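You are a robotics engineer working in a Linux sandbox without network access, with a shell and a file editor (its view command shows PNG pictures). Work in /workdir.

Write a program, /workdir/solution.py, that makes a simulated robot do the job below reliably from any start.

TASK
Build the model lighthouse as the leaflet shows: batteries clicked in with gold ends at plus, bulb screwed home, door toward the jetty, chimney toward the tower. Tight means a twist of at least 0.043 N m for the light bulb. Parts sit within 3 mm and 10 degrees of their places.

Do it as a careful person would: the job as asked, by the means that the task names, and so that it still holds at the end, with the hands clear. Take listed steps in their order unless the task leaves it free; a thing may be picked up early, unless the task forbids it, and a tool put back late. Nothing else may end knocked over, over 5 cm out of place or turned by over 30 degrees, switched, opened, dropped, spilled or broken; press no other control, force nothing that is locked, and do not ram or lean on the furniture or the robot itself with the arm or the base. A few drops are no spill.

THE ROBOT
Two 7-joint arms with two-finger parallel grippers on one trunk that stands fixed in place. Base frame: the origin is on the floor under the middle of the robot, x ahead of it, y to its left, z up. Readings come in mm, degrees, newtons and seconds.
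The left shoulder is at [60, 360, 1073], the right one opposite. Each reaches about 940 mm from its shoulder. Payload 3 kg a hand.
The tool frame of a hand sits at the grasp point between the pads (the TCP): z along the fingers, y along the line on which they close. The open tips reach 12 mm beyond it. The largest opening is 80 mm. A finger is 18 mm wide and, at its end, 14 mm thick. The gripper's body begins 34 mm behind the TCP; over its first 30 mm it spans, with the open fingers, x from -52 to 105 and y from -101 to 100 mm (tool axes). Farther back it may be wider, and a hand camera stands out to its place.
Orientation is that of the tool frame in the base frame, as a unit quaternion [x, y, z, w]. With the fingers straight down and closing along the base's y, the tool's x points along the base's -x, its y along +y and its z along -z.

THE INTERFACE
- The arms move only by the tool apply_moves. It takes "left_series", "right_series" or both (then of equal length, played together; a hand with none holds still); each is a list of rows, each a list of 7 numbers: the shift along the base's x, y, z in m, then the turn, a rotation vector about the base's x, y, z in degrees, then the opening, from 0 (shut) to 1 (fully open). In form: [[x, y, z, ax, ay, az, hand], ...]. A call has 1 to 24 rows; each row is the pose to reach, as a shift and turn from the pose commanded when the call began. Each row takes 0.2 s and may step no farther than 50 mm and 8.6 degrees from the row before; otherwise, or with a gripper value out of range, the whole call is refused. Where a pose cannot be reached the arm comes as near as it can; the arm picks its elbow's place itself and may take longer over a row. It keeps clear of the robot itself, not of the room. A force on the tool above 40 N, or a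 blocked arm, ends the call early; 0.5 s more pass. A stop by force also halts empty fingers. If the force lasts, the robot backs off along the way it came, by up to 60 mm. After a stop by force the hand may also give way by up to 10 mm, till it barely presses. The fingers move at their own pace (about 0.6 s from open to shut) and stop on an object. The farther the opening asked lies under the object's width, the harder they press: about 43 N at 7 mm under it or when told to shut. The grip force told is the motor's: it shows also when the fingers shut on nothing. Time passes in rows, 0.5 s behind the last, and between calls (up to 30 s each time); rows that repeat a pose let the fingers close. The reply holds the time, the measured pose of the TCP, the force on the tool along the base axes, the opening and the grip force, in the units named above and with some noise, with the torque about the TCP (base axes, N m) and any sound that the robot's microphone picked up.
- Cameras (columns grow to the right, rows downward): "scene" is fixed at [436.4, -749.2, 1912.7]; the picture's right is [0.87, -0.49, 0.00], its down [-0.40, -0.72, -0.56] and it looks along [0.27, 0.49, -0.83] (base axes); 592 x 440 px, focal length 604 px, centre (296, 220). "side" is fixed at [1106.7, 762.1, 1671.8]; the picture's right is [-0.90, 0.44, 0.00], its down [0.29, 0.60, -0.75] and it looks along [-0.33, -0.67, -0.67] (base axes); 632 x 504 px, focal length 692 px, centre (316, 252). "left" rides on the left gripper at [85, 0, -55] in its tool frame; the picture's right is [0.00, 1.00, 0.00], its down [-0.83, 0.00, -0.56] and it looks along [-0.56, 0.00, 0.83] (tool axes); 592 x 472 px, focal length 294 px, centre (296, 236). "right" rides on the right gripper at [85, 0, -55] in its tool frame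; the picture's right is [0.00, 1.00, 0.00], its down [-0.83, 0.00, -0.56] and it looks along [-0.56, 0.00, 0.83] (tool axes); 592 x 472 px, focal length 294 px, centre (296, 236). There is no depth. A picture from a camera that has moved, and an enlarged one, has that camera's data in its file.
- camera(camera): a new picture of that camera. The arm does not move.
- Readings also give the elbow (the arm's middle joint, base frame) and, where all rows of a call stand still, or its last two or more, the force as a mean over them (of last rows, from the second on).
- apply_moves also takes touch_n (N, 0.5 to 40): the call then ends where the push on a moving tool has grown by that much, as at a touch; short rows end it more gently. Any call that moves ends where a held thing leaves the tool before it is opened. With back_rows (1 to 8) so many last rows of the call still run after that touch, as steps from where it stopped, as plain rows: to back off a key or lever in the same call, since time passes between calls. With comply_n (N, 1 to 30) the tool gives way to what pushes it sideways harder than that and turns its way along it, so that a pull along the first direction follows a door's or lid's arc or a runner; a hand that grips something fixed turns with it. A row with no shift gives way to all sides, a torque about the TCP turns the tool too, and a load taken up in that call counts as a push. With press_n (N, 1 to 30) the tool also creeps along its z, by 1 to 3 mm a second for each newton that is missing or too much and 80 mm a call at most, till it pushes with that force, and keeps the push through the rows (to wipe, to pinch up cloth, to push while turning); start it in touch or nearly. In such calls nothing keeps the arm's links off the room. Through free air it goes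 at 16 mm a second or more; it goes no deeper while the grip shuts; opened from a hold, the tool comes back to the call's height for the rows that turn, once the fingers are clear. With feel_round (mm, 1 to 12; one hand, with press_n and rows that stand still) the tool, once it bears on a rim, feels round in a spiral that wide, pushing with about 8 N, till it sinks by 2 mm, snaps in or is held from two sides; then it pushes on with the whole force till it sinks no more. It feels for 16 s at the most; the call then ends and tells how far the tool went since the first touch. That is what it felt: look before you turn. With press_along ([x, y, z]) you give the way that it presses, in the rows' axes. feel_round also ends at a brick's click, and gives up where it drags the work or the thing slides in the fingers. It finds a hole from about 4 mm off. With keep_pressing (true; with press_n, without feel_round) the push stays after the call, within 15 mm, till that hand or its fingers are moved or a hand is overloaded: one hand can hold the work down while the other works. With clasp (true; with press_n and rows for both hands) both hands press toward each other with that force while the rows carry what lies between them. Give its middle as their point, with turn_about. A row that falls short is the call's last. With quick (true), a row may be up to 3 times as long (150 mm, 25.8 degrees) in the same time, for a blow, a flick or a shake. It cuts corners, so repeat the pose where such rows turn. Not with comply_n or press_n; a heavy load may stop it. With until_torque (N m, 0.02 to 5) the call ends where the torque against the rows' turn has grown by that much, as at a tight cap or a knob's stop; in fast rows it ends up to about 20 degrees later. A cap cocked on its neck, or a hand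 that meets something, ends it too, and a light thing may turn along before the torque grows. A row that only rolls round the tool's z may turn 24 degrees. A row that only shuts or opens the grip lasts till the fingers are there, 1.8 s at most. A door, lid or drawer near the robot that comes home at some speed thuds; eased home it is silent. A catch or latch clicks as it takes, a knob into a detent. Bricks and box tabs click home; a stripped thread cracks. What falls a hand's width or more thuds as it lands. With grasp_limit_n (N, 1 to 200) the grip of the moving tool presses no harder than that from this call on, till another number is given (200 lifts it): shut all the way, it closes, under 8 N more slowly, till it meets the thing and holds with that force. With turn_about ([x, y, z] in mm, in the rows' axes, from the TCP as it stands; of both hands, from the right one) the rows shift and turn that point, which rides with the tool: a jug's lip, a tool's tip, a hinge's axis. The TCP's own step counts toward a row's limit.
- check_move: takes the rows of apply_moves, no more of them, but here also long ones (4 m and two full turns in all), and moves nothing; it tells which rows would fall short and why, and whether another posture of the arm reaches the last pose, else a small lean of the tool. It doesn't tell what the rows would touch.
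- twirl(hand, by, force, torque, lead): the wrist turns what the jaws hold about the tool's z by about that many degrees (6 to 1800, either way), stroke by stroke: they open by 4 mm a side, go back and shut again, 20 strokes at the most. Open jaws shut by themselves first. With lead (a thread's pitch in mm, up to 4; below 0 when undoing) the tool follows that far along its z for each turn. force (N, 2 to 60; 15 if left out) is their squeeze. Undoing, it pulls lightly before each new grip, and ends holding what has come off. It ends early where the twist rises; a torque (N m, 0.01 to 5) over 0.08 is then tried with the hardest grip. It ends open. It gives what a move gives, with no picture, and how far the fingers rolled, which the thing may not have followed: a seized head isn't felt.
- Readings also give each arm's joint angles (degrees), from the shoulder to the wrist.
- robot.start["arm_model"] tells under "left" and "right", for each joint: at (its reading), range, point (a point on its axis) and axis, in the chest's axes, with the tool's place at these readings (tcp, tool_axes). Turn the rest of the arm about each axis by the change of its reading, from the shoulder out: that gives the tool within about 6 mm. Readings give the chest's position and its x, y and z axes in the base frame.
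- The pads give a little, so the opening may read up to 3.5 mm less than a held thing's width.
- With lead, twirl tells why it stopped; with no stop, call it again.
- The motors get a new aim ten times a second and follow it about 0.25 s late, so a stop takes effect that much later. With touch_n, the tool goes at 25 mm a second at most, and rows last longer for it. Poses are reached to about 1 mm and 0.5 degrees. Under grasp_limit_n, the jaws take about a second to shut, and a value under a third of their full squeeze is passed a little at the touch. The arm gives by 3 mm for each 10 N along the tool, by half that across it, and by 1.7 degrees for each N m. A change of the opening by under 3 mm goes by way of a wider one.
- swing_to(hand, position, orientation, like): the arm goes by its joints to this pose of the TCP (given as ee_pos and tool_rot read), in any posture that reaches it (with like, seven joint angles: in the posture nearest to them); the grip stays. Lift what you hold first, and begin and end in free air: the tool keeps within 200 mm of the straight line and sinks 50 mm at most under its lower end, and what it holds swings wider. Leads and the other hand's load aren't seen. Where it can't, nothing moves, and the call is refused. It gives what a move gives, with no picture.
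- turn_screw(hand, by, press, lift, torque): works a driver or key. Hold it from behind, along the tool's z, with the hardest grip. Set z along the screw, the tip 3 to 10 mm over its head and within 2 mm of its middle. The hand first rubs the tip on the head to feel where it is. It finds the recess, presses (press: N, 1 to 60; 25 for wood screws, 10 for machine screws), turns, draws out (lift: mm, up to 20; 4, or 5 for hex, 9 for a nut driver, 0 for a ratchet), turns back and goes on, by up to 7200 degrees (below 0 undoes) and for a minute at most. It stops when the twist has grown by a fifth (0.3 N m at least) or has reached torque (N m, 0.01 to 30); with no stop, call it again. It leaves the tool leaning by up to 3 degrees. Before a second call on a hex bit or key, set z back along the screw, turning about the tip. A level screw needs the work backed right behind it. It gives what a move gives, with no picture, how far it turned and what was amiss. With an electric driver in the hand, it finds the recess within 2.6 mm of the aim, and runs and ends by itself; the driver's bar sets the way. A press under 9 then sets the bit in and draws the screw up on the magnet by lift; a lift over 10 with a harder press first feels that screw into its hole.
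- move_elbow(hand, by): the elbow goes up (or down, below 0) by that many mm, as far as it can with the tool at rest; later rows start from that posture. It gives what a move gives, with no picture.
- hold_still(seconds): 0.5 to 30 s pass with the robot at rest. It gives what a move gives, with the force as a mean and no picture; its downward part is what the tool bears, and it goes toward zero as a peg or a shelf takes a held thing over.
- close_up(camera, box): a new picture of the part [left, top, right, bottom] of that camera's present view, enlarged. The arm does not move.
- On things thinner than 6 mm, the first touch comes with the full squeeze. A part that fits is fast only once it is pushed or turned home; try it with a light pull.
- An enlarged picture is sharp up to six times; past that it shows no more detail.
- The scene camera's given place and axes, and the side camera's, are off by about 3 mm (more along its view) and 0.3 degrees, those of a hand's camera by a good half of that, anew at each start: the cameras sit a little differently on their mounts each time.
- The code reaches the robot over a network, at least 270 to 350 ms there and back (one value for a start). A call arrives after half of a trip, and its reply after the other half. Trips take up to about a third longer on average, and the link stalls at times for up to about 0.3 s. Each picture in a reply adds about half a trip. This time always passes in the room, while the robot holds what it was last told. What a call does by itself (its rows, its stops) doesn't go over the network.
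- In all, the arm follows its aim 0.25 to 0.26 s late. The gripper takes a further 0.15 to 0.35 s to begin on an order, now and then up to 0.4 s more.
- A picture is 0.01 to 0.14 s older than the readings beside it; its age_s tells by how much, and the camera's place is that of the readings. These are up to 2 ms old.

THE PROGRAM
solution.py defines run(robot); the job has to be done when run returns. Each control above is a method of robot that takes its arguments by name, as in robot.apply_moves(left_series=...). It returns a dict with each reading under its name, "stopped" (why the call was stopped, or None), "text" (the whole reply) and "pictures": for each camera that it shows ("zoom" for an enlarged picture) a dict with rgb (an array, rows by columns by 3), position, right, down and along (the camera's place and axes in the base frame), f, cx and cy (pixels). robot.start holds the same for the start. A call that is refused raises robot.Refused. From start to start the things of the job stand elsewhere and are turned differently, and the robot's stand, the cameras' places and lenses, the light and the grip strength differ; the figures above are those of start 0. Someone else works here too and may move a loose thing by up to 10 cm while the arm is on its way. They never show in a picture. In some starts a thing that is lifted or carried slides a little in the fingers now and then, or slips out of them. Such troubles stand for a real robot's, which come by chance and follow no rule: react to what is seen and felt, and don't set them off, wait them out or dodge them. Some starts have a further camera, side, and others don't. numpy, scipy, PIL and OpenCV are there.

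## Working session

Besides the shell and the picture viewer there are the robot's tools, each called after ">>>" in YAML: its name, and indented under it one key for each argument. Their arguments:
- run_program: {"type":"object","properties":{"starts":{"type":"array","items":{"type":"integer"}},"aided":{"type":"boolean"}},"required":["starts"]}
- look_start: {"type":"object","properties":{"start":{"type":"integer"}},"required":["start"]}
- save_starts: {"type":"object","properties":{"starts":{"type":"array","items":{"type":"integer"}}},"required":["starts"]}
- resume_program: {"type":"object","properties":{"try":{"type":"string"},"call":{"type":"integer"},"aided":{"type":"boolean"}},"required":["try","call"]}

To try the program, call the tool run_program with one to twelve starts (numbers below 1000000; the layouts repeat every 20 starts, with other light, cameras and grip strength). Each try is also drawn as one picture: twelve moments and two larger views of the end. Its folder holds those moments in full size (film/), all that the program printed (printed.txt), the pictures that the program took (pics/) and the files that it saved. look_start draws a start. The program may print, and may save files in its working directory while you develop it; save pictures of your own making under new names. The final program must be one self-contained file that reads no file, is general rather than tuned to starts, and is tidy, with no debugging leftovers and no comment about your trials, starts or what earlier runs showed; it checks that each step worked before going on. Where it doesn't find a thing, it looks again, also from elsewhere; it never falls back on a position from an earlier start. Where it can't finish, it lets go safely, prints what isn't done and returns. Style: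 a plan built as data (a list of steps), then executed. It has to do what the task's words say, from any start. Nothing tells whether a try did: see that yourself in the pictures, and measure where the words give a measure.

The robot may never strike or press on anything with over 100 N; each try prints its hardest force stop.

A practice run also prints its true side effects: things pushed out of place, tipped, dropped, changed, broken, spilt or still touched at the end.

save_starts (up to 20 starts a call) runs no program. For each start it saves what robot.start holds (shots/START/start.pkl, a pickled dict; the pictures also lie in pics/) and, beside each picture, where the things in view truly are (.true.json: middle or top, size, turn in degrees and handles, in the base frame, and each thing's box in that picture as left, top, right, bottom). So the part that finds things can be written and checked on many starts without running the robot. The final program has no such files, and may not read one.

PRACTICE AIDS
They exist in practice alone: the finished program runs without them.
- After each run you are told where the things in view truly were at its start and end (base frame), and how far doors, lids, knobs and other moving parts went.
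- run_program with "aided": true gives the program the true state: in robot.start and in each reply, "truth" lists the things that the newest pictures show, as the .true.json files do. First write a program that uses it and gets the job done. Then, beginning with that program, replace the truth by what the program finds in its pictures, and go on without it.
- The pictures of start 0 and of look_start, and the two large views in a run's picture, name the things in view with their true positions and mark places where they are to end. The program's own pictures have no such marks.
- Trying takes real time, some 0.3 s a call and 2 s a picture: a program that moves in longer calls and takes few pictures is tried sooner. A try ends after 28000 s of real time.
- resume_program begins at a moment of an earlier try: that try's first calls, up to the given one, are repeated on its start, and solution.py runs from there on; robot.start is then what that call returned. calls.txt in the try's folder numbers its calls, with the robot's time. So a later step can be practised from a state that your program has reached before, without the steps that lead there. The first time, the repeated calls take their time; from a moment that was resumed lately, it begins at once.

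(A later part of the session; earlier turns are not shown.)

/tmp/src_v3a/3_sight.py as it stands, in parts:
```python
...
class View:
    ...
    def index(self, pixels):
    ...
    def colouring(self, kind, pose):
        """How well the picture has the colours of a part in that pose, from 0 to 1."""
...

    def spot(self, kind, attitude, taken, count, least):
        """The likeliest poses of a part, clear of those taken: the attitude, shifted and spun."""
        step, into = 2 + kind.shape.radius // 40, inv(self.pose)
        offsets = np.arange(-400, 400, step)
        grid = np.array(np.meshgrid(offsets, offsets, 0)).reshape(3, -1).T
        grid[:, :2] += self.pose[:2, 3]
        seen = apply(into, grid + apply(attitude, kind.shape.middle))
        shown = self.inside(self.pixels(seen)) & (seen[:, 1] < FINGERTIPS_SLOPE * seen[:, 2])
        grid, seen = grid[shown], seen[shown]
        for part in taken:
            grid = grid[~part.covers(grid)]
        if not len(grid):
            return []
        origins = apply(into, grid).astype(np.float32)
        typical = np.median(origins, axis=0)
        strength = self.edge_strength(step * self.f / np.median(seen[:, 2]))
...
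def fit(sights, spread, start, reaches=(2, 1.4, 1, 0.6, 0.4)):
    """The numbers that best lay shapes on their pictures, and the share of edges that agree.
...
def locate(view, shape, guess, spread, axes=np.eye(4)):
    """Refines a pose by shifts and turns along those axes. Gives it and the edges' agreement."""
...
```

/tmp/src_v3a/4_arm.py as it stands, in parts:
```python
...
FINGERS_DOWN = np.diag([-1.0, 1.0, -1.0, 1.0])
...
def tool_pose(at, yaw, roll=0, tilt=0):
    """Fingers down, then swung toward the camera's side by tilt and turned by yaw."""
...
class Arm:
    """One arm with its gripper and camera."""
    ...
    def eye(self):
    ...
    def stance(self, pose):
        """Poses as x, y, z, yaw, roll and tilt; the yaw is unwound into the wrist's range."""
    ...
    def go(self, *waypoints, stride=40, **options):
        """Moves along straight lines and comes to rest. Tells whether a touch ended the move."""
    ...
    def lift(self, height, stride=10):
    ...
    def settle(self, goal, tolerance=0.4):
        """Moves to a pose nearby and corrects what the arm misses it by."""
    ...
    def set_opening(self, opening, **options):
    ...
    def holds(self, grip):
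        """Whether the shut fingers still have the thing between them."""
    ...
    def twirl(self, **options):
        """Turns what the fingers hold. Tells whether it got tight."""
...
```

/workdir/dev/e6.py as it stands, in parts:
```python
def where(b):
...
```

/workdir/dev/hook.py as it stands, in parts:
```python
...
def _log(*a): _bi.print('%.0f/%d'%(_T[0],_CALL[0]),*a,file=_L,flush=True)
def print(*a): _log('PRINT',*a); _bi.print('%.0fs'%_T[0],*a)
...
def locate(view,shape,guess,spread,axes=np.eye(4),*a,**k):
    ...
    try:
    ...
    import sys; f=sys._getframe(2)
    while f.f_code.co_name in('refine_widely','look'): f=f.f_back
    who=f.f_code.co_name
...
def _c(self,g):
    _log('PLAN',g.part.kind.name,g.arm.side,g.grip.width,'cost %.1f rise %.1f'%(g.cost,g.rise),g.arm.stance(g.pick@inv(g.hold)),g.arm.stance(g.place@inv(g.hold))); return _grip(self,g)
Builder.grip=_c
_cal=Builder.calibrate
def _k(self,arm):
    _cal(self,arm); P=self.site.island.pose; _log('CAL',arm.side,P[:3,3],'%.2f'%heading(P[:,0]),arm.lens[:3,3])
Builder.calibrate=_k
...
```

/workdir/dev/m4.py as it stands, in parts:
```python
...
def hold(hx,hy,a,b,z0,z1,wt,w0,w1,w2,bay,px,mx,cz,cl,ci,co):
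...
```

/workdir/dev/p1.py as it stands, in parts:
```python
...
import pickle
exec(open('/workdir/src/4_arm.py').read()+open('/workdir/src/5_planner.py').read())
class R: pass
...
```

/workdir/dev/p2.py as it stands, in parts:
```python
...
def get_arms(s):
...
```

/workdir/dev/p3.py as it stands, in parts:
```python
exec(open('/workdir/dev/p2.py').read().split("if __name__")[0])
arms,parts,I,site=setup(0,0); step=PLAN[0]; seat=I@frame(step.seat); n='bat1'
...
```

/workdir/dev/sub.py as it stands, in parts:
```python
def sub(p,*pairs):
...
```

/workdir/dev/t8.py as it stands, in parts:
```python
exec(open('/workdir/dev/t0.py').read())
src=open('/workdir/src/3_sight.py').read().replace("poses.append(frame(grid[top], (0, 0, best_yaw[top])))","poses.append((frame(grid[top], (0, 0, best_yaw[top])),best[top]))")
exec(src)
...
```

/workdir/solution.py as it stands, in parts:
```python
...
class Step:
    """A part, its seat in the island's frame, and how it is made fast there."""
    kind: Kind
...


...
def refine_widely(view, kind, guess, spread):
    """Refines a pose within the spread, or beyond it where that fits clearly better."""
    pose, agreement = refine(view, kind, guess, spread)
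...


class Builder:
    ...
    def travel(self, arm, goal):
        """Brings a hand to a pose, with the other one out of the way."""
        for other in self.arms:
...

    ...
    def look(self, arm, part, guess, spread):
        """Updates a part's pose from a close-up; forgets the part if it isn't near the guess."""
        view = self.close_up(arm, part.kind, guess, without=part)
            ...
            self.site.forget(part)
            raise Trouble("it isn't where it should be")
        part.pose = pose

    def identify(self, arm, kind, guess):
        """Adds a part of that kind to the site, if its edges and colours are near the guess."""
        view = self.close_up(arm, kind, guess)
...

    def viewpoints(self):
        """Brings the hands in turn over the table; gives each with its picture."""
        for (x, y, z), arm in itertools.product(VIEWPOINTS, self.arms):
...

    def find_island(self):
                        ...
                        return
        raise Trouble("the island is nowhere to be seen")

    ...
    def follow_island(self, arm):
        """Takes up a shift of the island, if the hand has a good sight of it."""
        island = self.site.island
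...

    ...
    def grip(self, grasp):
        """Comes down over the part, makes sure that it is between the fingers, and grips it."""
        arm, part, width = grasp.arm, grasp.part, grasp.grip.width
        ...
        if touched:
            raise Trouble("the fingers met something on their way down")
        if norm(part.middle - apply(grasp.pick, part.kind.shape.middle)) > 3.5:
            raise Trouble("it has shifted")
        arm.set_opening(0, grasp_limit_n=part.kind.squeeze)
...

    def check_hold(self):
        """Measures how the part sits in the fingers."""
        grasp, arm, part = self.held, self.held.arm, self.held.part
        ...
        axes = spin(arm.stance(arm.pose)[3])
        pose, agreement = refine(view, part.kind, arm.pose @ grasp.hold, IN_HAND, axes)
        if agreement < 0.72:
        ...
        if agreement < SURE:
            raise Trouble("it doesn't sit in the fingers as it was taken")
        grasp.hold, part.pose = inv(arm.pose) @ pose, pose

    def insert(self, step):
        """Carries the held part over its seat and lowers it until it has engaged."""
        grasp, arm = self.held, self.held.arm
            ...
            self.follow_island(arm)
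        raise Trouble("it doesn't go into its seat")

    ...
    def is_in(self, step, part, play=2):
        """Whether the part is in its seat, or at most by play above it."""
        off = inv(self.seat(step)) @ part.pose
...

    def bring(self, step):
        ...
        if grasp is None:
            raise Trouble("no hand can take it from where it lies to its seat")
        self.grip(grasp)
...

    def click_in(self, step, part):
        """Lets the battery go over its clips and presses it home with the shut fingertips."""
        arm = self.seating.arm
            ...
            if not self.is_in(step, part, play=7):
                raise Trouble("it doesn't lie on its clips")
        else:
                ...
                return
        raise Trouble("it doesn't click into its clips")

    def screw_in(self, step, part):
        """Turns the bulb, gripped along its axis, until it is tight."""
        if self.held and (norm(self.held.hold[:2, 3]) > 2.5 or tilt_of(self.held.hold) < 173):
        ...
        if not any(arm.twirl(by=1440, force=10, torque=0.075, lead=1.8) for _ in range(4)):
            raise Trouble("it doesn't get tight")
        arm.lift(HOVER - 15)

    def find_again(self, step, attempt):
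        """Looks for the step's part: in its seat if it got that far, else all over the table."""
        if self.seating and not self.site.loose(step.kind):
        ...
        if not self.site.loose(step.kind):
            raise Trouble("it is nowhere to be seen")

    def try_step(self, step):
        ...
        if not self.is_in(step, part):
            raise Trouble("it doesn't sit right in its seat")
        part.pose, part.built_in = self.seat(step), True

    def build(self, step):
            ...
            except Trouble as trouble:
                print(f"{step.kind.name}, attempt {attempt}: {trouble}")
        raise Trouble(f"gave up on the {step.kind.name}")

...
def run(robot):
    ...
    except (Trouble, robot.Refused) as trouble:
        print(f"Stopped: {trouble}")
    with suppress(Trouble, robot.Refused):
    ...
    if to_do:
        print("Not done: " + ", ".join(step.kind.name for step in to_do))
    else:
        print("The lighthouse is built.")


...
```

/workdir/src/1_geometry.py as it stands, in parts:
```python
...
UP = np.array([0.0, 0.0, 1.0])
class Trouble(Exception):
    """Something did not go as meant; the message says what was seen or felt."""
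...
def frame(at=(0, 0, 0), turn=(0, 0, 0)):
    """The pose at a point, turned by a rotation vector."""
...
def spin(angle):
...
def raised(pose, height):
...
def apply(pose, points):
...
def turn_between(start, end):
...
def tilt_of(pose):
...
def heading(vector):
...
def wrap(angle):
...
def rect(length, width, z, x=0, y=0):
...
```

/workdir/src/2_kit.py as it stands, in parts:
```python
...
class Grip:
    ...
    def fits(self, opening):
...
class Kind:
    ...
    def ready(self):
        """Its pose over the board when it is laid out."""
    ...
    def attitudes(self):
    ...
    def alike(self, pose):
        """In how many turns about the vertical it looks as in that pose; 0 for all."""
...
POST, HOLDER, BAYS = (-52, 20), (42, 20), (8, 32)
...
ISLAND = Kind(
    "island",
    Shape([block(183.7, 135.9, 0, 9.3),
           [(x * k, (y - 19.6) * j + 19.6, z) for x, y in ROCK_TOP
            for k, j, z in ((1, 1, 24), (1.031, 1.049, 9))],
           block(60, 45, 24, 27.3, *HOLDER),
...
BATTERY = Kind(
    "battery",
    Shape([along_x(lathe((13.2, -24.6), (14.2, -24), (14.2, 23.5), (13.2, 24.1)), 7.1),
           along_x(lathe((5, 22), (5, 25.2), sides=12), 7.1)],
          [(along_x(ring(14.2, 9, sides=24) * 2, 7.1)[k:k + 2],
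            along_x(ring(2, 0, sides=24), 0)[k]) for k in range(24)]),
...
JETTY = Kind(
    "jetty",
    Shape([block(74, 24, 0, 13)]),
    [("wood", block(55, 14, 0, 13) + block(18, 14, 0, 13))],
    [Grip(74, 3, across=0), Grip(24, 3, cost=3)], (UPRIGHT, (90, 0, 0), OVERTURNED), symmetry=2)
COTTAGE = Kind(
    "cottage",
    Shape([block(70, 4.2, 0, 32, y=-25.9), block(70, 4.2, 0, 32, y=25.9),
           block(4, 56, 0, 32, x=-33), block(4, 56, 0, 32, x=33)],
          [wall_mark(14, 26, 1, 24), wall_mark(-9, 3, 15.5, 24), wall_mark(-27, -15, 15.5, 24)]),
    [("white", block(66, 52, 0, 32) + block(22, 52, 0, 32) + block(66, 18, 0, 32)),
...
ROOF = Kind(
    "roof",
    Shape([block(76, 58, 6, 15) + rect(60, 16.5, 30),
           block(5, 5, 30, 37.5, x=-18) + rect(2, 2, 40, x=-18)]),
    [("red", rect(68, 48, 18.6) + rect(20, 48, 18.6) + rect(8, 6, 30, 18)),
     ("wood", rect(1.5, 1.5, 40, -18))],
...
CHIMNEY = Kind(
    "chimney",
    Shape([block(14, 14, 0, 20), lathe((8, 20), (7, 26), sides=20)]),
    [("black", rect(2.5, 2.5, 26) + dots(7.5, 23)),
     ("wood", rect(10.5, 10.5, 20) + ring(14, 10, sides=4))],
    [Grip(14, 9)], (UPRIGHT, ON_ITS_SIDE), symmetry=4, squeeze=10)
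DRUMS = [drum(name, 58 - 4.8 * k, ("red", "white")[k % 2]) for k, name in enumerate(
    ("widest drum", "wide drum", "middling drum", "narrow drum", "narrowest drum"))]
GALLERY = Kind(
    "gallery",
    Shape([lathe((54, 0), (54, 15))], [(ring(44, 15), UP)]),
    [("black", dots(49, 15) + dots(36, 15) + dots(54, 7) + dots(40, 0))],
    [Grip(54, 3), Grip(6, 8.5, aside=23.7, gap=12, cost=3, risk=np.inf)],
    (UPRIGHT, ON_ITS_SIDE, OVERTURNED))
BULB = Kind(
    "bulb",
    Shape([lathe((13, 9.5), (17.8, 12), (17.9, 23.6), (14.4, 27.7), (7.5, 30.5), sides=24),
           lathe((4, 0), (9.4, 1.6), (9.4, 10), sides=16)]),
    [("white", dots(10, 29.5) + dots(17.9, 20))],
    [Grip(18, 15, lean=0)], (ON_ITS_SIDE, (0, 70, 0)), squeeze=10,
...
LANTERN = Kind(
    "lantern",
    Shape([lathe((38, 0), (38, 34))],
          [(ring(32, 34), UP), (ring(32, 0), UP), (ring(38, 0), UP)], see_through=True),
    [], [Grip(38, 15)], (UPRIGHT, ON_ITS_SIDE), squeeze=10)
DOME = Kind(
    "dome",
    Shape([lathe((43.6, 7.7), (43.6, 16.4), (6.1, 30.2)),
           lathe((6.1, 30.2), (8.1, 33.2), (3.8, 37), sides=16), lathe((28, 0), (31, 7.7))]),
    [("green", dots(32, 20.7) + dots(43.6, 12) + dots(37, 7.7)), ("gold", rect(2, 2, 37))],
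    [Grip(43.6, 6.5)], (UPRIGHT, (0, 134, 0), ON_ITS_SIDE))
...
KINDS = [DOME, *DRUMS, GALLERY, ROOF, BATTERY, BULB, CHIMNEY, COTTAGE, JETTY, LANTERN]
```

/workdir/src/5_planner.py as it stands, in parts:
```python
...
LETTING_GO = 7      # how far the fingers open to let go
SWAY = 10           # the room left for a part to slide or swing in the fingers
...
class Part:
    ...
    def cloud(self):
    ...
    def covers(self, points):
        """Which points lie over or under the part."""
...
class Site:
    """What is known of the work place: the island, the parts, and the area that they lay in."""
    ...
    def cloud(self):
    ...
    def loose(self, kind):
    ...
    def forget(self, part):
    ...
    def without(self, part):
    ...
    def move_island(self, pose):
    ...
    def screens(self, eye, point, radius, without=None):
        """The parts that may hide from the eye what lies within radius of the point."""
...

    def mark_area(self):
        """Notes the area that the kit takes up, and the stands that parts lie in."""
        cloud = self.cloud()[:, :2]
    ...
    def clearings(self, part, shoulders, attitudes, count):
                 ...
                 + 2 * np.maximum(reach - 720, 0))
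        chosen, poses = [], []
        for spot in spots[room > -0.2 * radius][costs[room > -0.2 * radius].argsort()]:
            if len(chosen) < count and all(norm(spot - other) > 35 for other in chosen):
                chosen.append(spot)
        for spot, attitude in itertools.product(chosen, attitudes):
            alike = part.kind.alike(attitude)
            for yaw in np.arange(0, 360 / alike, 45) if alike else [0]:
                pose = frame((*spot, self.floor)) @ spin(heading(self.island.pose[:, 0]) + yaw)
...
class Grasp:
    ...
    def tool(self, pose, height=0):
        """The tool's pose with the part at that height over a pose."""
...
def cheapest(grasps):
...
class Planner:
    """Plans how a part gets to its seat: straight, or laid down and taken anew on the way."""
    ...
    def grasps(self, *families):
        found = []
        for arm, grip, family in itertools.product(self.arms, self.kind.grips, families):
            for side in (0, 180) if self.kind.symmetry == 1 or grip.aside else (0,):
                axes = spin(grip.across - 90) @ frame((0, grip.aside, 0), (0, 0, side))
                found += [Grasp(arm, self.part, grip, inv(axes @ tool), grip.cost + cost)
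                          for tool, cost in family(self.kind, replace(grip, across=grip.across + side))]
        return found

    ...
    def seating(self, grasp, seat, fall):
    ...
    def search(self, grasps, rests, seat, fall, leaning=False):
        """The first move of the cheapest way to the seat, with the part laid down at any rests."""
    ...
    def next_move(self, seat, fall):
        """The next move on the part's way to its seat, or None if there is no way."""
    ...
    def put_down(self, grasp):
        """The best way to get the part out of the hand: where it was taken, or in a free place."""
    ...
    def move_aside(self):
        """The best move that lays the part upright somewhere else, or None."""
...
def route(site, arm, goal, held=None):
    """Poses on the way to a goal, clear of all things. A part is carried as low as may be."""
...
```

```bash
cd /workdir; cat > src/6_builder.py <<'E'
# ---------------------------------------------------------------- finding things

SURE = 0.55         # the share of its edges from which a fit is believed
GOOD = 0.72         # the same, from which no better fit is looked for
VIEWPOINTS = [(700, 200, 1040), (715, 110, 1000), (680, 350, 1000), (560, 200, 1040)]
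TABLE_HEIGHTS = (750, 720, 780, 690, 810)
LEVELS = (0, 9, 24)     # of the board, the island's water and its rock

# How far a pose may be off: shifts along x, y, z, and turns about them.
ON_THE_LEVEL = (4, 4, 0, 0, 0, 6)
ANYHOW = (4, 4, 5, 7, 7, 6)
IN_HAND = (2.5, 0.4, 3.5, 1, 4, 1)
SLID = (7, 0.4, 7, 1, 7, 1)
SEATED = (1, 1, 2.5, 2, 2, 2)


def refine(view, kind, guess, spread, axes=np.eye(4)):
    spread = np.multiply(spread, [1, 1, 1, 1, 1, kind.alike(guess) > 0])
    return locate(view, kind.shape, guess, spread, axes)


def refine_widely(view, kind, guess, spread):
    """Refines a pose within the spread, or beyond it where that fits clearly better."""
    pose, agreement = refine(view, kind, guess, spread)
    if agreement < GOOD:
        other, better = refine(view, kind, guess, ANYHOW)
        if better > agreement + 0.12 and norm(other[:3, 3] - guess[:3, 3]) < 25:
            return other, better
    return pose, agreement


def best_of(view, kind, fits):
    """Of the fits, the one whose edges and colours agree best; and how well."""
    rated = [(pose, agreement * view.colouring(kind, pose)) for pose, agreement in fits]
    return max(rated, key=lambda result: result[1])


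class Surveyor:
    """Moves the hands about the work place and keeps track of what lies where."""

    def __init__(self, robot, needed):
        self.arms = [Arm(robot, side) for side in ("right", "left")]
        self.needed = Counter(needed)
        self.site = None
        self.held = None        # the grasp, while a hand holds a part

    def move(self, arm, goal):
        waypoints = route(self.site, arm, goal, self.held) if self.site else [goal]
        arm.go(*waypoints, stride=20 if self.held else 40)

    def travel(self, arm, goal):
        """Brings a hand to a pose, with the other one out of the way."""
        for other in self.arms:
            if other is not arm and not other.resting:
                self.move(other, other.rest)
        self.move(arm, goal)

    def viewpoints(self):
        """Brings the hands in turn over the table; gives each with its picture."""
        for (x, y, z), arm in itertools.product(VIEWPOINTS, self.arms):
            self.travel(arm, tool_pose((x, y * arm.sign, z), -180 * arm.sign, tilt=20))
            yield arm, arm.view()

    def close_up(self, arm, kind, pose, without=None, margin=12):
        middle, radius = apply(pose, kind.shape.middle), kind.shape.radius + margin
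        return arm.view(middle, radius, self.site.screens(arm.eye, middle, radius, without))

    def look(self, arm, part, guess, spread, sure=SURE):
        """Updates a part's pose from a close-up; forgets the part if it isn't near the guess."""
        view = self.close_up(arm, part.kind, guess, without=part)
        pose, agreement = refine_widely(view, part.kind, guess, spread)
        if agreement < sure or view.colouring(part.kind, pose) < 0.3:
            self.site.forget(part)
            raise Trouble("it isn't where it should be")
        part.pose = pose

    def find_island(self):
        for arm, view in self.viewpoints():
            for height in TABLE_HEIGHTS:
                for _, guess in view.spot(ISLAND, frame((0, 0, height)), None, 1):
                    close = arm.view(apply(guess, (0, 0, 42)), 130)
                    pose, agreement = refine(close, ISLAND, guess, (5, 5, 8, 0, 0, 3))
                    if agreement > 0.48:
                        self.site = Site([Part(ISLAND, pose, built_in=True)])
                        return
        raise Trouble("the island is nowhere to be seen")

    def calibrate(self):
        """Finds how the hands' cameras sit, and the island, by viewing that from several sides."""
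        island, sights = self.site.island.pose, []
        target = apply(island, (0, 0, 42))

        def moved(x):
            return island @ frame(x[:3], (0, 0, x[3]))

        def correction(x, arm):
            return frame(*x[4:].reshape(2, 2, 3)[self.arms.index(arm)])

        def place(arm, view, x):
            return inv(view.pose @ correction(x, arm)) @ moved(x)

        for arm in self.arms[::-1]:
            for yaw, lean in ((-180, 35), (-180, 12), (-90, 12), (0, 12), (80, 12)):
                pose = (spin(heading(target - arm.shoulder)) @ frame(turn=(0, -lean, 0))
                        @ spin(arm.sign * yaw) @ FINGERS_DOWN)
                self.travel(arm, frame(target - 190 * pose[:3, 2]) @ pose)
                view = arm.view(target, 105)
                sights.append((view, ISLAND.shape, partial(place, arm, view)))
        spread = np.array([10, 10, 10, 3] + 2 * [2, 2, 2, 0.4, 0.4, 0.4])
        numbers, agreement = fit(sights, spread, 0 * spread, reaches=(6, 4, 3, 2, 1, 0.6, 0.4))
        if agreement < 0.5:
            raise Trouble("the hands' views of the island don't agree")
        self.site.island.pose = moved(numbers)
        for arm in self.arms:
            arm.lens = arm.lens @ correction(numbers, arm)

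    def follow_island(self, arm):
        """Takes up a shift of the island, if the hand has a good sight of it."""
        island = self.site.island
        view = self.close_up(arm, ISLAND, island.pose, without=island)
        pose, agreement = refine(view, ISLAND, island.pose, (2, 2, 0, 0, 0, 1))
        if agreement >= SURE:
            self.site.move_island(pose)

    def missing(self, kind):
        return self.needed[kind] - sum(part.kind is kind for part in self.site.parts)

    def guesses(self, view, kind, fallen, count):
        """Where a picture may show a part: as laid out, or fallen anyhow. The best come first."""
        ways = itertools.product(kind.attitudes(), LEVELS) if fallen else [(kind.ready(), 0)]
        found = [guess for attitude, level in ways for guess in view.spot(
            kind, raised(attitude, self.site.floor + level), partial(self.site.vacant, level), count)]
        return [pose for _, pose in sorted(found, key=lambda guess: -guess[0])]

    def identify(self, arm, kind, guess, fallen):
        """Adds a part of that kind to the site, if its edges and colours are near the guess."""
        view = self.close_up(arm, kind, guess, margin=25 if fallen else 12)
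        guesses = [guess, guess @ spin(180)] if kind.symmetry == 1 else [guess]
        if fallen:
            guesses += self.guesses(view, kind, fallen, 1)[:6]
        pose, quality = best_of(
            view, kind, [refine_widely(view, kind, guess, ON_THE_LEVEL) for guess in guesses])
        if fallen and 0.25 < quality < GOOD:
            pose, quality = best_of(view, kind, [
                refine(view, kind, leant, ANYHOW) for leant in leant_poses(kind, pose)])
        part = Part(kind, pose)
        if (quality >= SURE and part.cloud[:, 2].min() > self.site.floor - 12
                and all(norm(part.middle - other.middle) > 10 for other in self.site.parts)):
            self.site.parts.append(part)

    def scan(self, arm, view, kind, fallen, doubtful):
        """Looks closely at the places where a picture may show missing parts of a kind."""
        tried = []
        for guess in self.guesses(view, kind, fallen, 2) if self.missing(kind) else []:
            middle = Part(kind, guess).middle
            if self.missing(kind) and len(tried) < 3 and all(norm(middle - m) > 30 for m in tried):
                tried.append(middle)
                self.identify(arm, kind, guess, fallen or doubtful)

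    def survey(self, lost=None):
        """Finds the loose parts anew, going from viewpoint to viewpoint while any is missing."""
        self.site.parts = [part for part in self.site.parts if part.built_in]
        for number, (arm, view) in enumerate(self.viewpoints()):
            for kind in sorted(KINDS, key=lambda kind: kind is lost):
                self.scan(arm, view, kind, fallen=False, doubtful=kind is lost)
            for kind in KINDS if number else []:
                self.scan(arm, view, kind, fallen=True, doubtful=True)
            if not any(map(self.missing, KINDS)) or number > 2 and lost and not self.missing(lost):
                return

    def prepare(self):
        self.find_island()
        self.calibrate()
        self.survey()
        self.site.mark_area()


def leant_poses(kind, pose):
    """The pose, and that part propped up on one side or another."""
    middle = apply(pose, kind.shape.middle)
    return [pose] + [frame(middle + 4 * UP, apply(spin(side), (18, 0, 0))) @ frame(-middle) @ pose
                     for side in range(0, 360, 60)]


# ---------------------------------------------------------------- building

ATTEMPTS = 8
HOVER = 60


@dataclass(frozen=True)
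class Step:
    """A part, its seat in the island's frame, and how it is made fast there."""
    kind: Kind
    seat: tuple
    entry: float        # how high over the seat it begins to engage
    fall: float = 0     # how high over the seat it may be let go
    fasten: str = ""


class Builder(Surveyor):
    """Carries out the steps of a plan."""

    def __init__(self, robot, plan):
        super().__init__(robot, [step.kind for step in plan])
        self.seating = None     # the last grasp by which this step's part went to its seat
        self.shunned = []       # (arm, tool pose) of this step's picks that failed

    def planner(self, part, site=None):
        return Planner(site or self.site, self.arms, part, self.shunned)

    def grip(self, grasp):
        """Comes down over the part, makes sure that it is between the fingers, and grips it."""
        arm, part = grasp.arm, grasp.part
        arm.opening = grasp.opening
        self.shunned.append((arm, grasp.tool(grasp.pick)))
        self.travel(arm, grasp.tool(grasp.pick, HOVER))
        self.look(arm, part, grasp.pick, ON_THE_LEVEL)
        grasp.pick, tool = part.pose, grasp.tool(part.pose)
        tips = apply(tool, rect(18, arm.opening + 30, 12))
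        arm.settle(raised(tool, part.cloud[:, 2].max() + 4 - tips[:, 2].min()))
        arm.go(tool, stride=5, touch_n=4)
        self.look(arm, part, grasp.pick, ON_THE_LEVEL)
        if arm.pose[2, 3] - tool[2, 3] > 2.5:
            raise Trouble("the fingers met something on their way down")
        if norm(part.middle - apply(grasp.pick, part.kind.shape.middle)) > 3.5:
            raise Trouble("it has shifted")
        arm.set_opening(0, grasp_limit_n=part.kind.squeeze)
        if arm.width > grasp.grip.width + 1.5:
            arm.set_opening(arm.width + LETTING_GO)
            arm.lift(1.5)
            arm.set_opening(0)
        if not grasp.grip.fits(arm.width):
            raise Trouble(f"the fingers shut to {arm.width:.0f} mm, not {grasp.grip.width:.0f} mm")
        self.shunned.pop()
        centring = (arm.pose[:3, 3] - tool[:3, 3]) @ tool[:3, 1] * tool[:3, 1]
        grasp.hold, self.held = inv(arm.pose) @ frame(centring) @ grasp.pick, grasp

    def check_hold(self):
        """Measures how the part sits in the fingers."""
        grasp, arm, part = self.held, self.held.arm, self.held.part
        expected, axes = arm.pose @ grasp.hold, arm.pose @ FINGERS_DOWN
        if not grasp.grip.fits(arm.width):
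            raise Trouble("it has slipped out of the fingers")
        view = self.close_up(arm, part.kind, expected, without=part)
        pose, agreement = refine(view, part.kind, expected, IN_HAND, spin(arm.stance(axes)[3]))
        if agreement < SURE:
            swung = [arm.pose @ frame(turn=(0, swing, 0)) @ grasp.hold for swing in range(-90, 91, 15)]
            pose, agreement = max((refine(view, part.kind, guess, SLID, axes) for guess in swung),
                                  key=lambda result: result[1])
        if agreement >= SURE:
            grasp.hold, part.pose = inv(arm.pose) @ pose, pose
        if agreement < SURE or norm(turn_between(expected, pose)) > 8:
            raise Trouble("it doesn't sit in the fingers as it was taken")

    def let_go(self):
        grasp, self.held = self.held, None
        grasp.part.pose = grasp.arm.pose @ grasp.hold
        grasp.arm.set_opening(grasp.grip.width + LETTING_GO)
        grasp.arm.lift(HOVER - 15)

    def set_down(self, move, checking=True):
        """Carries the held part to its place on the board, lowers it there and lets it go."""
        self.held, arm = move, move.arm
        self.travel(arm, move.tool(move.place, 20))
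        if checking:
            self.check_hold()
        arm.go(move.tool(move.place, -2), stride=3, touch_n=4)
        self.let_go()
        self.look(arm, move.part, move.rest, ON_THE_LEVEL)

    def insert(self, step):
        """Carries the held part over its seat and lowers it until it has engaged."""
        grasp, arm = self.held, self.held.arm
        within, above = inv(self.site.island.pose) @ grasp.place, step.entry + 12 + SWAY
        self.travel(arm, grasp.tool(grasp.place, above))
        for shift in ((0, 0), (0, 0), (1, 0), (-1, 0), (0, 1), (0, -1)):
            self.check_hold()
            goal = frame((*shift, 0)) @ grasp.tool(self.site.island.pose @ within)
            arm.settle(raised(goal, max(step.entry, grasp.rise) + 4))
            arm.go(raised(goal, grasp.rise or -1), stride=2.5, touch_n=6, comply_n=1.5)
            if arm.pose[2, 3] - goal[2, 3] < max(step.entry - 2.5, grasp.rise + 1.5):
                return
            arm.go(raised(goal, above), stride=10)
            grasp.part.pose = arm.pose @ grasp.hold
            self.follow_island(arm)
        raise Trouble("it doesn't go into its seat")

    def free_hands(self):
        """Lays down what is held, and raises the hands clear of the kit."""
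        if self.held and self.held.arm.holds(self.held.grip):
            with suppress(Trouble):
                self.set_down(self.planner(self.held.part).put_down(self.held), checking=False)
        if self.held:
            self.site.forget(self.held.part)
            self.held = None
        for arm in self.arms:
            if arm.opening == 0:
                arm.set_opening(arm.width + LETTING_GO)
            if not arm.resting:
                arm.lift(30)

    def seat(self, step):
        return self.site.island.pose @ frame(step.seat)

    def is_in(self, step, part, play=2):
        """Whether the part is in its seat, or at most by play above it."""
        off, symmetry = inv(self.seat(step)) @ part.pose, part.kind.symmetry
        twist = abs(wrap(heading(off[:, 0]) * symmetry)) / max(symmetry, 1)
        slack = 1 if play <= 2 else 2
        return (norm(off[:2, 3]) < 2.2 * slack and -2 < off[2, 3] < play
                and max(tilt_of(off), twist) < 7 * slack)

    def making_room(self, step, part):
        """A move that takes away a neighbour which keeps the hands from the part, or None."""
        others = [other for other in self.site.parts if other is not part and not other.built_in]
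        for other in sorted(others, key=lambda other: norm(other.middle - part.middle))[:4]:
            move = self.planner(other).move_aside()
            if move and self.planner(part, self.site.without(other)).next_move(
                    self.seat(step), step.fall):
                return move

    def bring(self, step):
        """Takes a part of the step's kind to its seat, by way of handier places if need be."""
        for _ in range(5):
            parts = self.site.loose(step.kind)
            move = (cheapest(self.planner(part).next_move(self.seat(step), step.fall)
                             for part in parts) or self.making_room(step, parts[0]))
            if not move:
                self.site.forget(parts[0])
                break
            self.grip(move)
            if move.rest is None:
                self.seating = move
                self.insert(step)
                return move.part
            self.set_down(move)
        raise Trouble("no hand can take it from where it lies to its seat")

    def click_in(self, step, part):
        """Lets the battery go over its clips and presses it home with the shut fingertips."""
        arm = self.seating.arm
        home = min((self.seat(step) @ tool_pose((0, 0, BATTERY.shape.high[2] + 12), yaw)
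                    for yaw in (0, 180)), key=lambda pose: norm(turn_between(arm.pose, pose)))
        if self.held:
            self.let_go()
            self.look(arm, part, raised(self.seat(step), 3), SEATED)
            if not self.is_in(step, part, play=7):
                raise Trouble("it doesn't lie on its clips")
        else:
            self.travel(arm, raised(home, HOVER))
        arm.opening = 0
        arm.settle(raised(home, 12))
        for force in (10, 14, 14):
            arm.go(raised(home, -8), stride=2, touch_n=force)
            if "snap" in arm.reply["text"]:
                break
        height = arm.pose[2, 3] - home[2, 3]
        arm.lift(HOVER - 15)
        if not -4 < height < 1.2:
            self.site.forget(part)
            raise Trouble("it doesn't click into its clips")

    def screw_in(self, step, part):
        """Turns the bulb, gripped along its axis, until it is tight."""
        if self.held and (norm(self.held.hold[:2, 3]) > 2.5 or tilt_of(self.held.hold) < 173):
            self.let_go()
            self.look(self.seating.arm, part, part.pose, SEATED)
        if not self.held:
            part.pose = frame((*self.seat(step)[:2, 3], part.pose[2, 3]))
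            planner = self.planner(part)
            self.seating = planner.search(planner.grasps(plain_holds), [], self.seat(step), 0)
            if not self.seating:
                raise Trouble("no hand can grip it from above")
            self.grip(self.seating)
        arm, self.held = self.seating.arm, None
        part.pose = self.seat(step)
        if not any(arm.twirl(by=1440, force=10, torque=0.075, lead=1.8) for _ in range(4)):
            raise Trouble("it doesn't get tight")
        arm.lift(HOVER - 15)

    def find_again(self, step, attempt):
        """Looks for the step's part: in its seat if it got that far, else all over the table."""
        if self.seating and self.missing(step.kind):
            arm, part = self.seating.arm, Part(step.kind, self.seat(step))
            self.travel(arm, self.seating.tool(self.seating.place, self.seating.rise + HOVER))
            with suppress(Trouble):
                self.look(arm, part, raised(part.pose, 3), SEATED, sure=0.65)
                self.site.parts.append(part)
        seated = any(self.is_in(step, part, 7) for part in self.site.loose(step.kind))
        if self.missing(step.kind) or attempt % 3 == 0 and not seated:
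            self.survey(step.kind)
        if not self.site.loose(step.kind):
            raise Trouble("it is nowhere to be seen")

    def try_step(self, step):
        play = 7 if step.fasten else 2
        part = next((part for part in self.site.loose(step.kind)
                     if self.seating and self.is_in(step, part, play)), None) or self.bring(step)
        if step.fasten:
            getattr(self, step.fasten)(step, part)
        elif self.held:
            self.let_go()
        self.look(self.seating.arm, part, self.seat(step), SEATED)
        if not self.is_in(step, part):
            raise Trouble("it doesn't sit right in its seat")
        part.pose, part.built_in = self.seat(step), True

    def build(self, step):
        self.seating, self.shunned = None, []
        for attempt in range(1, ATTEMPTS + 1):
            try:
                if attempt > 1:
                    self.free_hands()
                self.find_again(step, attempt)
                self.try_step(step)
                return
            except Trouble as trouble:
                print(f"{step.kind.name}, attempt {attempt}: {trouble}")
        raise Trouble(f"gave up on the {step.kind.name}")

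    def withdraw(self):
        self.free_hands()
        for arm in self.arms:
            if not arm.resting:
                self.move(arm, arm.rest)


# ---------------------------------------------------------------- the plan

PLAN = [
    *(Step(BATTERY, (HOLDER[0], y, 27.2), entry=12, fall=17, fasten="click_in")
      for y in reversed(BAYS)),
    Step(JETTY, (35, -49, 9), entry=11),
    Step(COTTAGE, (*HOLDER, 24), entry=15),
    Step(ROOF, (*HOLDER, 50), entry=6),
    Step(CHIMNEY, (24, 20, 80), entry=10),
    *(Step(kind, (*POST, 24 + 24 * k), entry=130 - 24 * k, fall=80)
      for k, kind in enumerate(DRUMS)),
    Step(GALLERY, (*POST, 144), entry=10, fall=4),
    Step(BULB, (*POST, 145.8), entry=10, fasten="screw_in"),
    Step(LANTERN, (*POST, 151.3), entry=25),
    Step(DOME, (*POST, 178.6), entry=7),
]


def run(robot):
    builder, to_do = Builder(robot, PLAN), list(PLAN)
    try:
        builder.prepare()
        while to_do:
            builder.build(to_do[0])
            to_do.pop(0)
    except (Trouble, robot.Refused) as trouble:
        print(f"Stopped: {trouble}")
    with suppress(Trouble, robot.Refused):
        builder.withdraw()
    if to_do:
        print("Not done: " + ", ".join(step.kind.name for step in to_do))
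    else:
        print("The lighthouse is built.")
E
cat > /tmp/e.py <<'E'
import sys; sys.path[:0]=['/workdir/dev']
from sub import sub
sub('src/3_sight.py',
('''    def spot(self, kind, attitude, taken, count, least):
        """The likeliest poses of a part, clear of those taken: the attitude, shifted and spun."""
''','''    def spot(self, kind, attitude, vacant, count):
        """The likeliest poses of a part, scored: the attitude, spun and shifted to vacant places."""
'''),
('''        for part in taken:
            grid = grid[~part.covers(grid)]
''','''        grid = grid[vacant(grid)] if vacant else grid
'''),
('''        poses = []
        while len(poses) < count and best.max() > least:
            top = best.argmax()
            poses.append(frame(grid[top], (0, 0, best_yaw[top])) @ attitude)
            best[norm(grid - grid[top], axis=1) < 12] = 0
        return poses
''','''        found = []
        while len(found) < count and best.max() > 0.2:
            top = best.argmax()
            found.append((best[top], frame(grid[top], (0, 0, best_yaw[top])) @ attitude))
            best[norm(grid - grid[top], axis=1) < 30] = 0
        return found
'''))
sub('src/5_planner.py',
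('''    def mark_area(self):
''','''    def vacant(self, level, points):
        """Which places are free for a part: on the board or, at a higher level, on the island."""
        taken = np.any([part.covers(points) for part in self.parts[1:]], axis=0)
        return ~taken & (self.island.covers(points) == (level > 0))

    def mark_area(self):
'''))
sub('src/6_builder.py',
("expected, axes = arm.pose @ grasp.hold, arm.pose @ FINGERS_DOWN","expected, axes = arm.pose @ grasp.hold, spin(arm.stance(arm.pose)[3])"),
("IN_HAND, spin(arm.stance(axes)[3]))","IN_HAND, axes)"))
sub('dev/hook.py',
("""def _k(self,arm):
    _cal(self,arm); P=self.site.island.pose; _log('CAL',arm.side,P[:3,3],'%.2f'%heading(P[:,0]),arm.lens[:3,3])""",
"""def _k(self):
    _cal(self); P=self.site.island.pose; _log('CAL',P[:3,3],'%.2f'%heading(P[:,0]),[arm.lens[:3,3] for arm in self.arms])"""),
("in('refine_widely','look')","in('refine_widely','look','<listcomp>','<genexpr>','refine')"),
("g.arm.stance(g.place@inv(g.hold)));","g.arm.stance(g.place@inv(g.hold)),'seat' if g.rest is None else 'relay');"))
E
python3 /tmp/e.py; ./build.sh hook; python3 - <<'E'
import pickle,numpy as np,sys
sys.path[:0]=['/workdir']
exec(open('/workdir/dev/p2.py').read().split("if __name__")[0])
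print([tuple(get_arms(s)[0].lens[:3,3].round().astype(int).tolist()) for s in range(20)])
E
```

```text
1597 solution.py
[(85, 1, -55), (85, -1, -55), (85, 1, -55), (86, -1, -55), (85, 1, -55), (85, 1, -55), (85, 2, -55), (84, 0, -55), (86, 0, -55), (86, 1, -55), (86, 0, -55), (84, -1, -55), (84, 0, -55), (86, 0, -55), (86, 1, -55), (84, 0, -55), (86, 0, -55), (84, 1, -55), (85, -1, -55), (85, 1, -55)]
```

>>> run_program:
  starts: [18,10,16]
  aided: true

```text
start 18: the program ran to its end; ended at 956 s after 449 calls; force stops 0; side effects: none; picture: runs/023_start18/film.png
truly, at the start (base frame, mm): cottage middle [845.0, -290.0, 764.0], turned -90.0 degrees; cottage roof middle [755.0, -292.0, 768.0], turned -90.0 degrees; chimney middle [687.0, -355.0, 761.0], turned -90.0 degrees; jetty middle [683.0, -280.0, 754.0], turned -90.0 degrees; widest tower drum middle [850.0, 95.0, 760.0], turned -90.0 degrees; wide tower drum middle [760.0, 30.0, 760.0], turned -90.0 degrees; middling tower drum middle [825.0, 170.0, 760.0], turned -90.0 degrees; narrow tower drum middle [760.0, 108.0, 760.0], turned -90.0 degrees; narrowest tower drum middle [747.0, 175.0, 760.0], turned -90.0 degrees; gallery middle [850.0, 8.0, 755.0], turned -90.0 degrees; lantern middle [840.0, -390.0, 765.0], turned -90.0 degrees; lantern dome middle [765.0, -392.0, 766.0], turned -90.0 degrees; battery middle [690.0, 130.0, 756.0], turned -90.0 degrees; battery middle [690.0, 40.0, 756.0], turned -90.0 degrees; light bulb middle [695.0, -415.0, 766.0], turned -90.0 degrees; orange t-shirt middle [717.0, 315.0, 765.0]
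truly, at the end (base frame, mm): cottage middle [760.0, -163.0, 788.0], turned -90.0 degrees; cottage roof middle [760.0, -162.0, 818.0], turned -90.0 degrees; chimney middle [760.0, -145.0, 841.0], turned -90.0 degrees; jetty middle [691.0, -155.0, 763.0], turned -90.0 degrees; widest tower drum middle [853.0, 93.0, 760.0], turned -78.0 degrees; wide tower drum middle [760.0, 30.0, 760.0], turned -90.0 degrees; middling tower drum middle [825.0, 170.0, 760.0], turned -90.0 degrees; narrow tower drum middle [760.0, 108.0, 760.0], turned -90.0 degrees; narrowest tower drum middle [747.0, 175.0, 760.0], turned -90.0 degrees; gallery middle [850.0, 8.0, 755.0], turned -90.0 degrees; lantern middle [840.0, -390.0, 765.0], turned -90.0 degrees; lantern dome middle [765.0, -392.0, 766.0], turned -90.0 degrees; battery middle [772.0, -162.0, 782.0], turned -90.0 degrees; battery middle [748.0, -162.0, 782.0], turned -90.0 degrees; light bulb middle [695.0, -415.0, 766.0], turned -90.0 degrees; teal t-shirt middle [698.0, -555.0, 762.0]
474s widest drum, attempt 1: the left arm stays 48 mm short of its aim
532s widest drum, attempt 2: the left arm stays 48 mm short of its aim
620s widest drum, attempt 3: the left arm stays 46 mm short of its aim
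678s widest drum, attempt 4: the left arm stays 56 mm short of its aim
731s widest drum, attempt 5: the left arm stays 46 mm short of its aim
822s widest drum, attempt 6: the left arm stays 71 mm short of its aim
874s widest drum, attempt 7: the left arm stays 53 mm short of its aim
926s widest drum, attempt 8: the left arm stays 52 mm short of its aim
926s Stopped: gave up on the widest drum
956s Not done: widest drum, wide drum, middling drum, narrow drum, narrowest drum, gallery, bulb, lantern, dome

start 10: the program ran to its end; ended at 1194 s after 498 calls; force stops 0; side effects: none; picture: runs/023_start10/film.png
truly, at the start (base frame, mm): cottage middle [845.0, -290.0, 764.0], turned -90.0 degrees; cottage roof middle [755.0, -292.0, 768.0], turned -90.0 degrees; chimney middle [687.0, -355.0, 761.0], turned -90.0 degrees; jetty middle [683.0, -280.0, 754.0], turned -90.0 degrees; widest tower drum middle [850.0, 95.0, 760.0], turned -90.0 degrees; wide tower drum middle [760.0, 30.0, 760.0], turned -90.0 degrees; middling tower drum middle [825.0, 170.0, 760.0], turned -90.0 degrees; narrow tower drum middle [760.0, 108.0, 760.0], turned -90.0 degrees; narrowest tower drum middle [747.0, 175.0, 760.0], turned -90.0 degrees; gallery middle [850.0, 8.0, 755.0], turned -90.0 degrees; lantern middle [840.0, -390.0, 765.0], turned -90.0 degrees; lantern dome middle [765.0, -392.0, 766.0], turned -90.0 degrees; battery middle [690.0, 130.0, 756.0], turned -90.0 degrees; battery middle [690.0, 40.0, 756.0], turned -90.0 degrees; light bulb middle [695.0, -415.0, 766.0], turned -90.0 degrees; orange t-shirt middle [717.0, 315.0, 765.0]
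truly, at the end (base frame, mm): cottage middle [760.0, -162.0, 788.0], turned -90.0 degrees; cottage roof middle [760.0, -161.0, 818.0], turned -90.0 degrees; chimney middle [759.0, -143.0, 841.0], turned -89.0 degrees; jetty middle [692.0, -154.0, 763.0], turned -90.0 degrees; widest tower drum middle [760.0, -68.0, 784.0], turned -80.0 degrees; wide tower drum middle [760.0, -68.0, 808.0], turned -80.0 degrees; middling tower drum middle [761.0, -68.0, 832.0], turned -141.0 degrees; narrow tower drum middle [760.0, -68.0, 856.0], turned -170.0 degrees; narrowest tower drum middle [760.0, -67.0, 879.0], turned 163.0 degrees; gallery middle [761.0, -68.0, 899.0], turned -68.0 degrees; lantern middle [759.0, -69.0, 916.0], turned -9.0 degrees; lantern dome middle [759.0, -68.0, 945.0], turned 20.0 degrees; battery middle [772.0, -162.0, 782.0], turned -90.0 degrees; battery middle [748.0, -162.0, 782.0], turned -90.0 degrees; light bulb middle [760.0, -68.0, 909.0], turned 42.0 degrees; teal t-shirt middle [698.0, -555.0, 762.0]
141s battery, attempt 1: the left arm stopped: stopped in row 7 (left hand): the held thing left the tool; the commanded pose is now the measured one
305s battery, attempt 1: the right arm stopped: stopped in row 22 (right hand): the held thing left the tool; the commanded pose is now the measured one
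364s battery, attempt 2: it isn't where it should be
1194s The lighthouse is built.

start 16: the program ran to its end; ended at 965 s after 463 calls; force stops 0; side effects: none; picture: runs/023_start16/film.png
truly, at the start (base frame, mm): cottage middle [845.0, -290.0, 764.0], turned -90.0 degrees; cottage roof middle [755.0, -292.0, 768.0], turned -90.0 degrees; chimney middle [687.0, -355.0, 761.0], turned -90.0 degrees; jetty middle [683.0, -280.0, 754.0], turned -90.0 degrees; widest tower drum middle [850.0, 95.0, 760.0], turned -90.0 degrees; wide tower drum middle [760.0, 30.0, 760.0], turned -90.0 degrees; middling tower drum middle [825.0, 170.0, 760.0], turned -90.0 degrees; narrow tower drum middle [760.0, 108.0, 760.0], turned -90.0 degrees; narrowest tower drum middle [747.0, 175.0, 760.0], turned -90.0 degrees; gallery middle [850.0, 8.0, 755.0], turned -90.0 degrees; lantern middle [840.0, -390.0, 765.0], turned -90.0 degrees; lantern dome middle [765.0, -392.0, 766.0], turned -90.0 degrees; battery middle [690.0, 130.0, 756.0], turned -90.0 degrees; battery middle [690.0, 40.0, 756.0], turned -90.0 degrees; light bulb middle [695.0, -415.0, 766.0], turned -90.0 degrees; orange t-shirt middle [717.0, 315.0, 765.0]
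truly, at the end (base frame, mm): cottage middle [760.0, -162.0, 788.0], turned -90.0 degrees; cottage roof middle [760.0, -163.0, 818.0], turned -90.0 degrees; chimney middle [760.0, -145.0, 841.0], turned -90.0 degrees; jetty middle [691.0, -155.0, 763.0], turned -90.0 degrees; widest tower drum middle [853.0, 93.0, 760.0], turned -49.0 degrees; wide tower drum middle [760.0, 30.0, 760.0], turned -90.0 degrees; middling tower drum middle [825.0, 170.0, 760.0], turned -90.0 degrees; narrow tower drum middle [760.0, 108.0, 760.0], turned -90.0 degrees; narrowest tower drum middle [747.0, 175.0, 760.0], turned -90.0 degrees; gallery middle [850.0, 8.0, 755.0], turned -90.0 degrees; lantern middle [840.0, -390.0, 765.0], turned -90.0 degrees; lantern dome middle [765.0, -392.0, 766.0], turned -90.0 degrees; battery middle [772.0, -162.0, 782.0], turned -89.0 degrees; battery middle [748.0, -162.0, 782.0], turned -90.0 degrees; light bulb middle [695.0, -415.0, 766.0], turned -90.0 degrees; teal t-shirt middle [698.0, -555.0, 762.0]
483s widest drum, attempt 1: the left arm stays 52 mm short of its aim
539s widest drum, attempt 2: the left arm stays 46 mm short of its aim
627s widest drum, attempt 3: the left arm stays 48 mm short of its aim
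678s widest drum, attempt 4: the left arm stays 46 mm short of its aim
729s widest drum, attempt 5: the left arm stays 54 mm short of its aim
819s widest drum, attempt 6: the left arm stays 47 mm short of its aim
878s widest drum, attempt 7: the left arm stays 55 mm short of its aim
934s widest drum, attempt 8: the left arm stays 46 mm short of its aim
934s Stopped: gave up on the widest drum
964s Not done: widest drum, wide drum, middling drum, narrow drum, narrowest drum, gallery, bulb, lantern, dome
```

```bash
cd /workdir; f=runs/023_start18/log.txt; grep -n 'PLAN' $f | head -14 | cut -c1-170; grep -A22 -m1 'PLAN widest' $f | grep -v TRUE | cut -c1-330; grep -A12 -m1 'PLAN widest' runs/023_start10/log.txt | grep -v TRUE| cut -c1-200 | head -1;  grep -m1 'PLAN widest' runs/022_start8/log.txt
```

```text
62:112/50 PLAN battery left 49.8 cost 20.8 rise 0.0 [689.8 130.5 765.3  -0.2  -0.   -0. ] [689.9 159.5 765.3  -0.2  -0.   -0. ] relay
79:142/64 PLAN battery right 14.2 cost 12.2 rise 13.0 [690.  158.4 764.2  91.9  -0.  -15. ] [ 771.8 -163.6  791.    90.     0.   -15. ] seat
114:209/95 PLAN battery right 49.8 cost 16.4 rise 0.0 [688.2  40.3 767.2 179.9  -0.   15. ] [688.3  69.3 767.2 179.9  -0.   15. ] relay
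129:232/107 PLAN battery right 14.2 cost 6.7 rise 16.7 [689.6  69.1 762.3  88.9   0.   -0. ] [ 747.8 -162.   789.1   90.     0.     0. ] seat
155:281/129 PLAN jetty right 74 cost 4.0 rise 0.0 [ 682.7 -280.   763.4   -0.    -0.     0. ] [ 690.8 -155.   772.4   -0.    -0.     0. ] seat
177:316/147 PLAN cottage right 56 cost 5.0 rise 0.0 [ 844.6 -290.   774.4   90.    -0.    -0. ] [ 759.8 -162.   798.4   90.     0.     0. ] seat
199:352/165 PLAN roof right 58 cost 4.0 rise 0.0 [ 754.7 -292.   767.9   90.     0.    -0. ] [ 759.8 -162.   817.9   90.     0.     0. ] seat
224:391/186 PLAN chimney right 14 cost 1.0 rise 0.0 [ 686.7 -354.9  769.4   89.8   -0.    -0. ] [ 759.8 -144.   849.4   90.     0.     0. ] seat
244:426/202 PLAN widest drum left 55.5 cost 8.2 rise 76.3 [ 847.1   95.5  774.2 -190.    -0.    28. ] [ 757.   -68.   798.2 -180.     0.    28. ] seat
279:497/233 PLAN widest drum left 55.5 cost 8.2 rise 76.3 [ 846.1   95.   774.2 -190.    -0.    28. ] [ 757.   -68.   798.2 -180.     0.    28. ] seat
335:586/279 PLAN widest drum left 55.5 cost 8.2 rise 76.3 [ 846.    94.1  774.2 -190.    -0.    28. ] [ 757.   -68.   798.2 -180.     0.    28. ] seat
363:643/303 PLAN widest drum left 55.5 cost 8.0 rise 74.4 [ 846.9   92.6  774.4 -180.    -0.    33. ] [ 756.6  -68.6  798.4 -170.     0.    33. ] seat
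395:701/331 PLAN widest drum left 55.5 cost 7.8 rise 76.3 [ 848.    92.8  774.2 -210.     0.    28. ] [ 757.   -68.   798.2 -180.     0.    28. ] seat
446:784/373 PLAN widest drum left 55.5 cost 8.1 rise 74.4 [ 848.4   92.2  774.4 -190.    -0.    33. ] [ 756.6  -68.6  798.4 -170.     0.    33. ] seat
426/202 PLAN widest drum left 55.5 cost 8.2 rise 76.3 [ 847.1   95.5  774.2 -190.    -0.    28. ] [ 757.   -68.   798.2 -180.     0.    28. ] seat
432/203     mv r move<travel [ 450.3 -450.6 1051.5   89.6   -0.2   -0. ] F [-0.5, -0.8, 0.6] w 21.0
433/204     mv r move<travel [ 450.5 -450.4 1051.5   89.6   -0.2   -0. ] F [0.3, -1.0, 0.6] w 21.0
439/205     mv l move<travel [ 781.8  152.7  877.8 -173.8   -0.2   23.4] F [-0.1, -0.3, 0.7] w 71.7
441/206     mv l move<travel [ 846.3   95.6  833.9 -190.1   -0.    28.1] F [0.1, 0.2, -0.2] w 71.7
441/207   LOC 55 grip widest drum q0.97 c1.00 [849.9  95.1 748.4] d [ 0.   0.1 -0. ] [ 0.  0. -0.] 0.2s
443/208     mv l settle<grip [ 848.3   96.5  790.6 -190.    -0.    28. ] F [-0.2, -0.5, -0.3] w 71.7
445/209     mv l settle<grip [ 847.5   95.   790.7 -190.1   -0.    28.1] F [-0.3, 0.4, -0.3] w 71.7
446/210     mv l settle<grip [ 846.5   94.7  791.6 -190.1   -0.    28.1] F [0.2, -0.1, 0.8] w 71.7
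448/211     mv l settle<grip [ 846.7   96.3  791.4 -190.1   -0.    28.1] F [-0.9, -0.1, -1.0] w 71.7
449/212     mv l settle<grip [ 847.6   95.2  791.5 -189.6    0.1   27.6] F [0.8, 0.1, 0.2] w 71.7
450/213     mv l settle<grip [ 846.5   95.   791.6 -190.1   -0.    28.1] F [0.3, 0.4, 0.5] w 71.7
452/214     mv l grip<_c [ 846.9   96.8  774.2 -190.1   -0.    28.1] F [-0.4, 0.1, 0.4] w 71.7
452/215   LOC 56 grip widest drum q0.99 c1.00 [849.8  95.3 748.4] d [-0.1  0.2 -0. ] [0. 0. 0.] 0.2s
456/216     mv l set_opening<grip<_c [ 846.9   96.8  774.2 -190.1   -0.    28.1] F [-0.4, 0.4, 1.0] w 53.4
465/217     mv l move<travel [ 720.8   -3.7  919.4 -182.1   -0.1   27.8] F [0.3, 0.0, 0.3] w 53.4
467/218     mv l move<travel [ 730.   -39.5  958.7 -180.7   -0.1   27.9] F [-0.3, -0.6, -0.2] w 53.4 left hand out of reach, approached as far as the arm can: row 5 (row 5: joint 1 at its end
467/219   LOC 57 check_hold widest drum q0.98 c1.00 [733.  -39.6 932.9] d [0.1 0.1 0. ] [0.1 0.  0. ] 0.2s
469/220     mv l settle<insert [ 729.6  -38.8  958.4 -180.7   -0.1   27.9] F [0.5, 1.2, -0.5] w 53.4 left hand out of reach, approached as far as the arm can: row 1 (row 1: joint 1 at its end
470/221     mv l settle<insert [ 729.6  -38.8  958.4 -180.7   -0.1   27.9] F [-0.2, 0.4, -0.3] w 53.4 left hand out of reach, approached as far as the arm can: row 1 (row 1: joint 1 at its end
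471/222     mv l settle<insert [ 729.6  -38.9  958.4 -180.7   -0.1   27.9] F [-0.6, -0.1, -0.2] w 53.4 left hand out of reach, approached as far as the arm can: row 1 (row 1: joint 1 at its end
472/223     mv l settle<insert [ 729.6  -38.8  958.4 -180.7   -0.1   27.9] F [-0.8, 0.2, -0.7] w 53.4 left hand out of reach, approached as far as the arm can: row 1 (row 1: joint 1 at its end
623/291 PLAN widest drum left 55.5 cost 8.2 rise 76.3 [ 846.6   94.7  773.7 -190.    -0.    28. ] [ 757.   -68.4  797.7 -180.     0.    28. ] seat
347/170 PLAN widest drum left 55.5 cost 8.2 rise 76.3 [ 846.8   94.8  773.7 -190.    -0.    28. ] [ 757.2  -68.2  797.7 -180.     0.    28. ]
```

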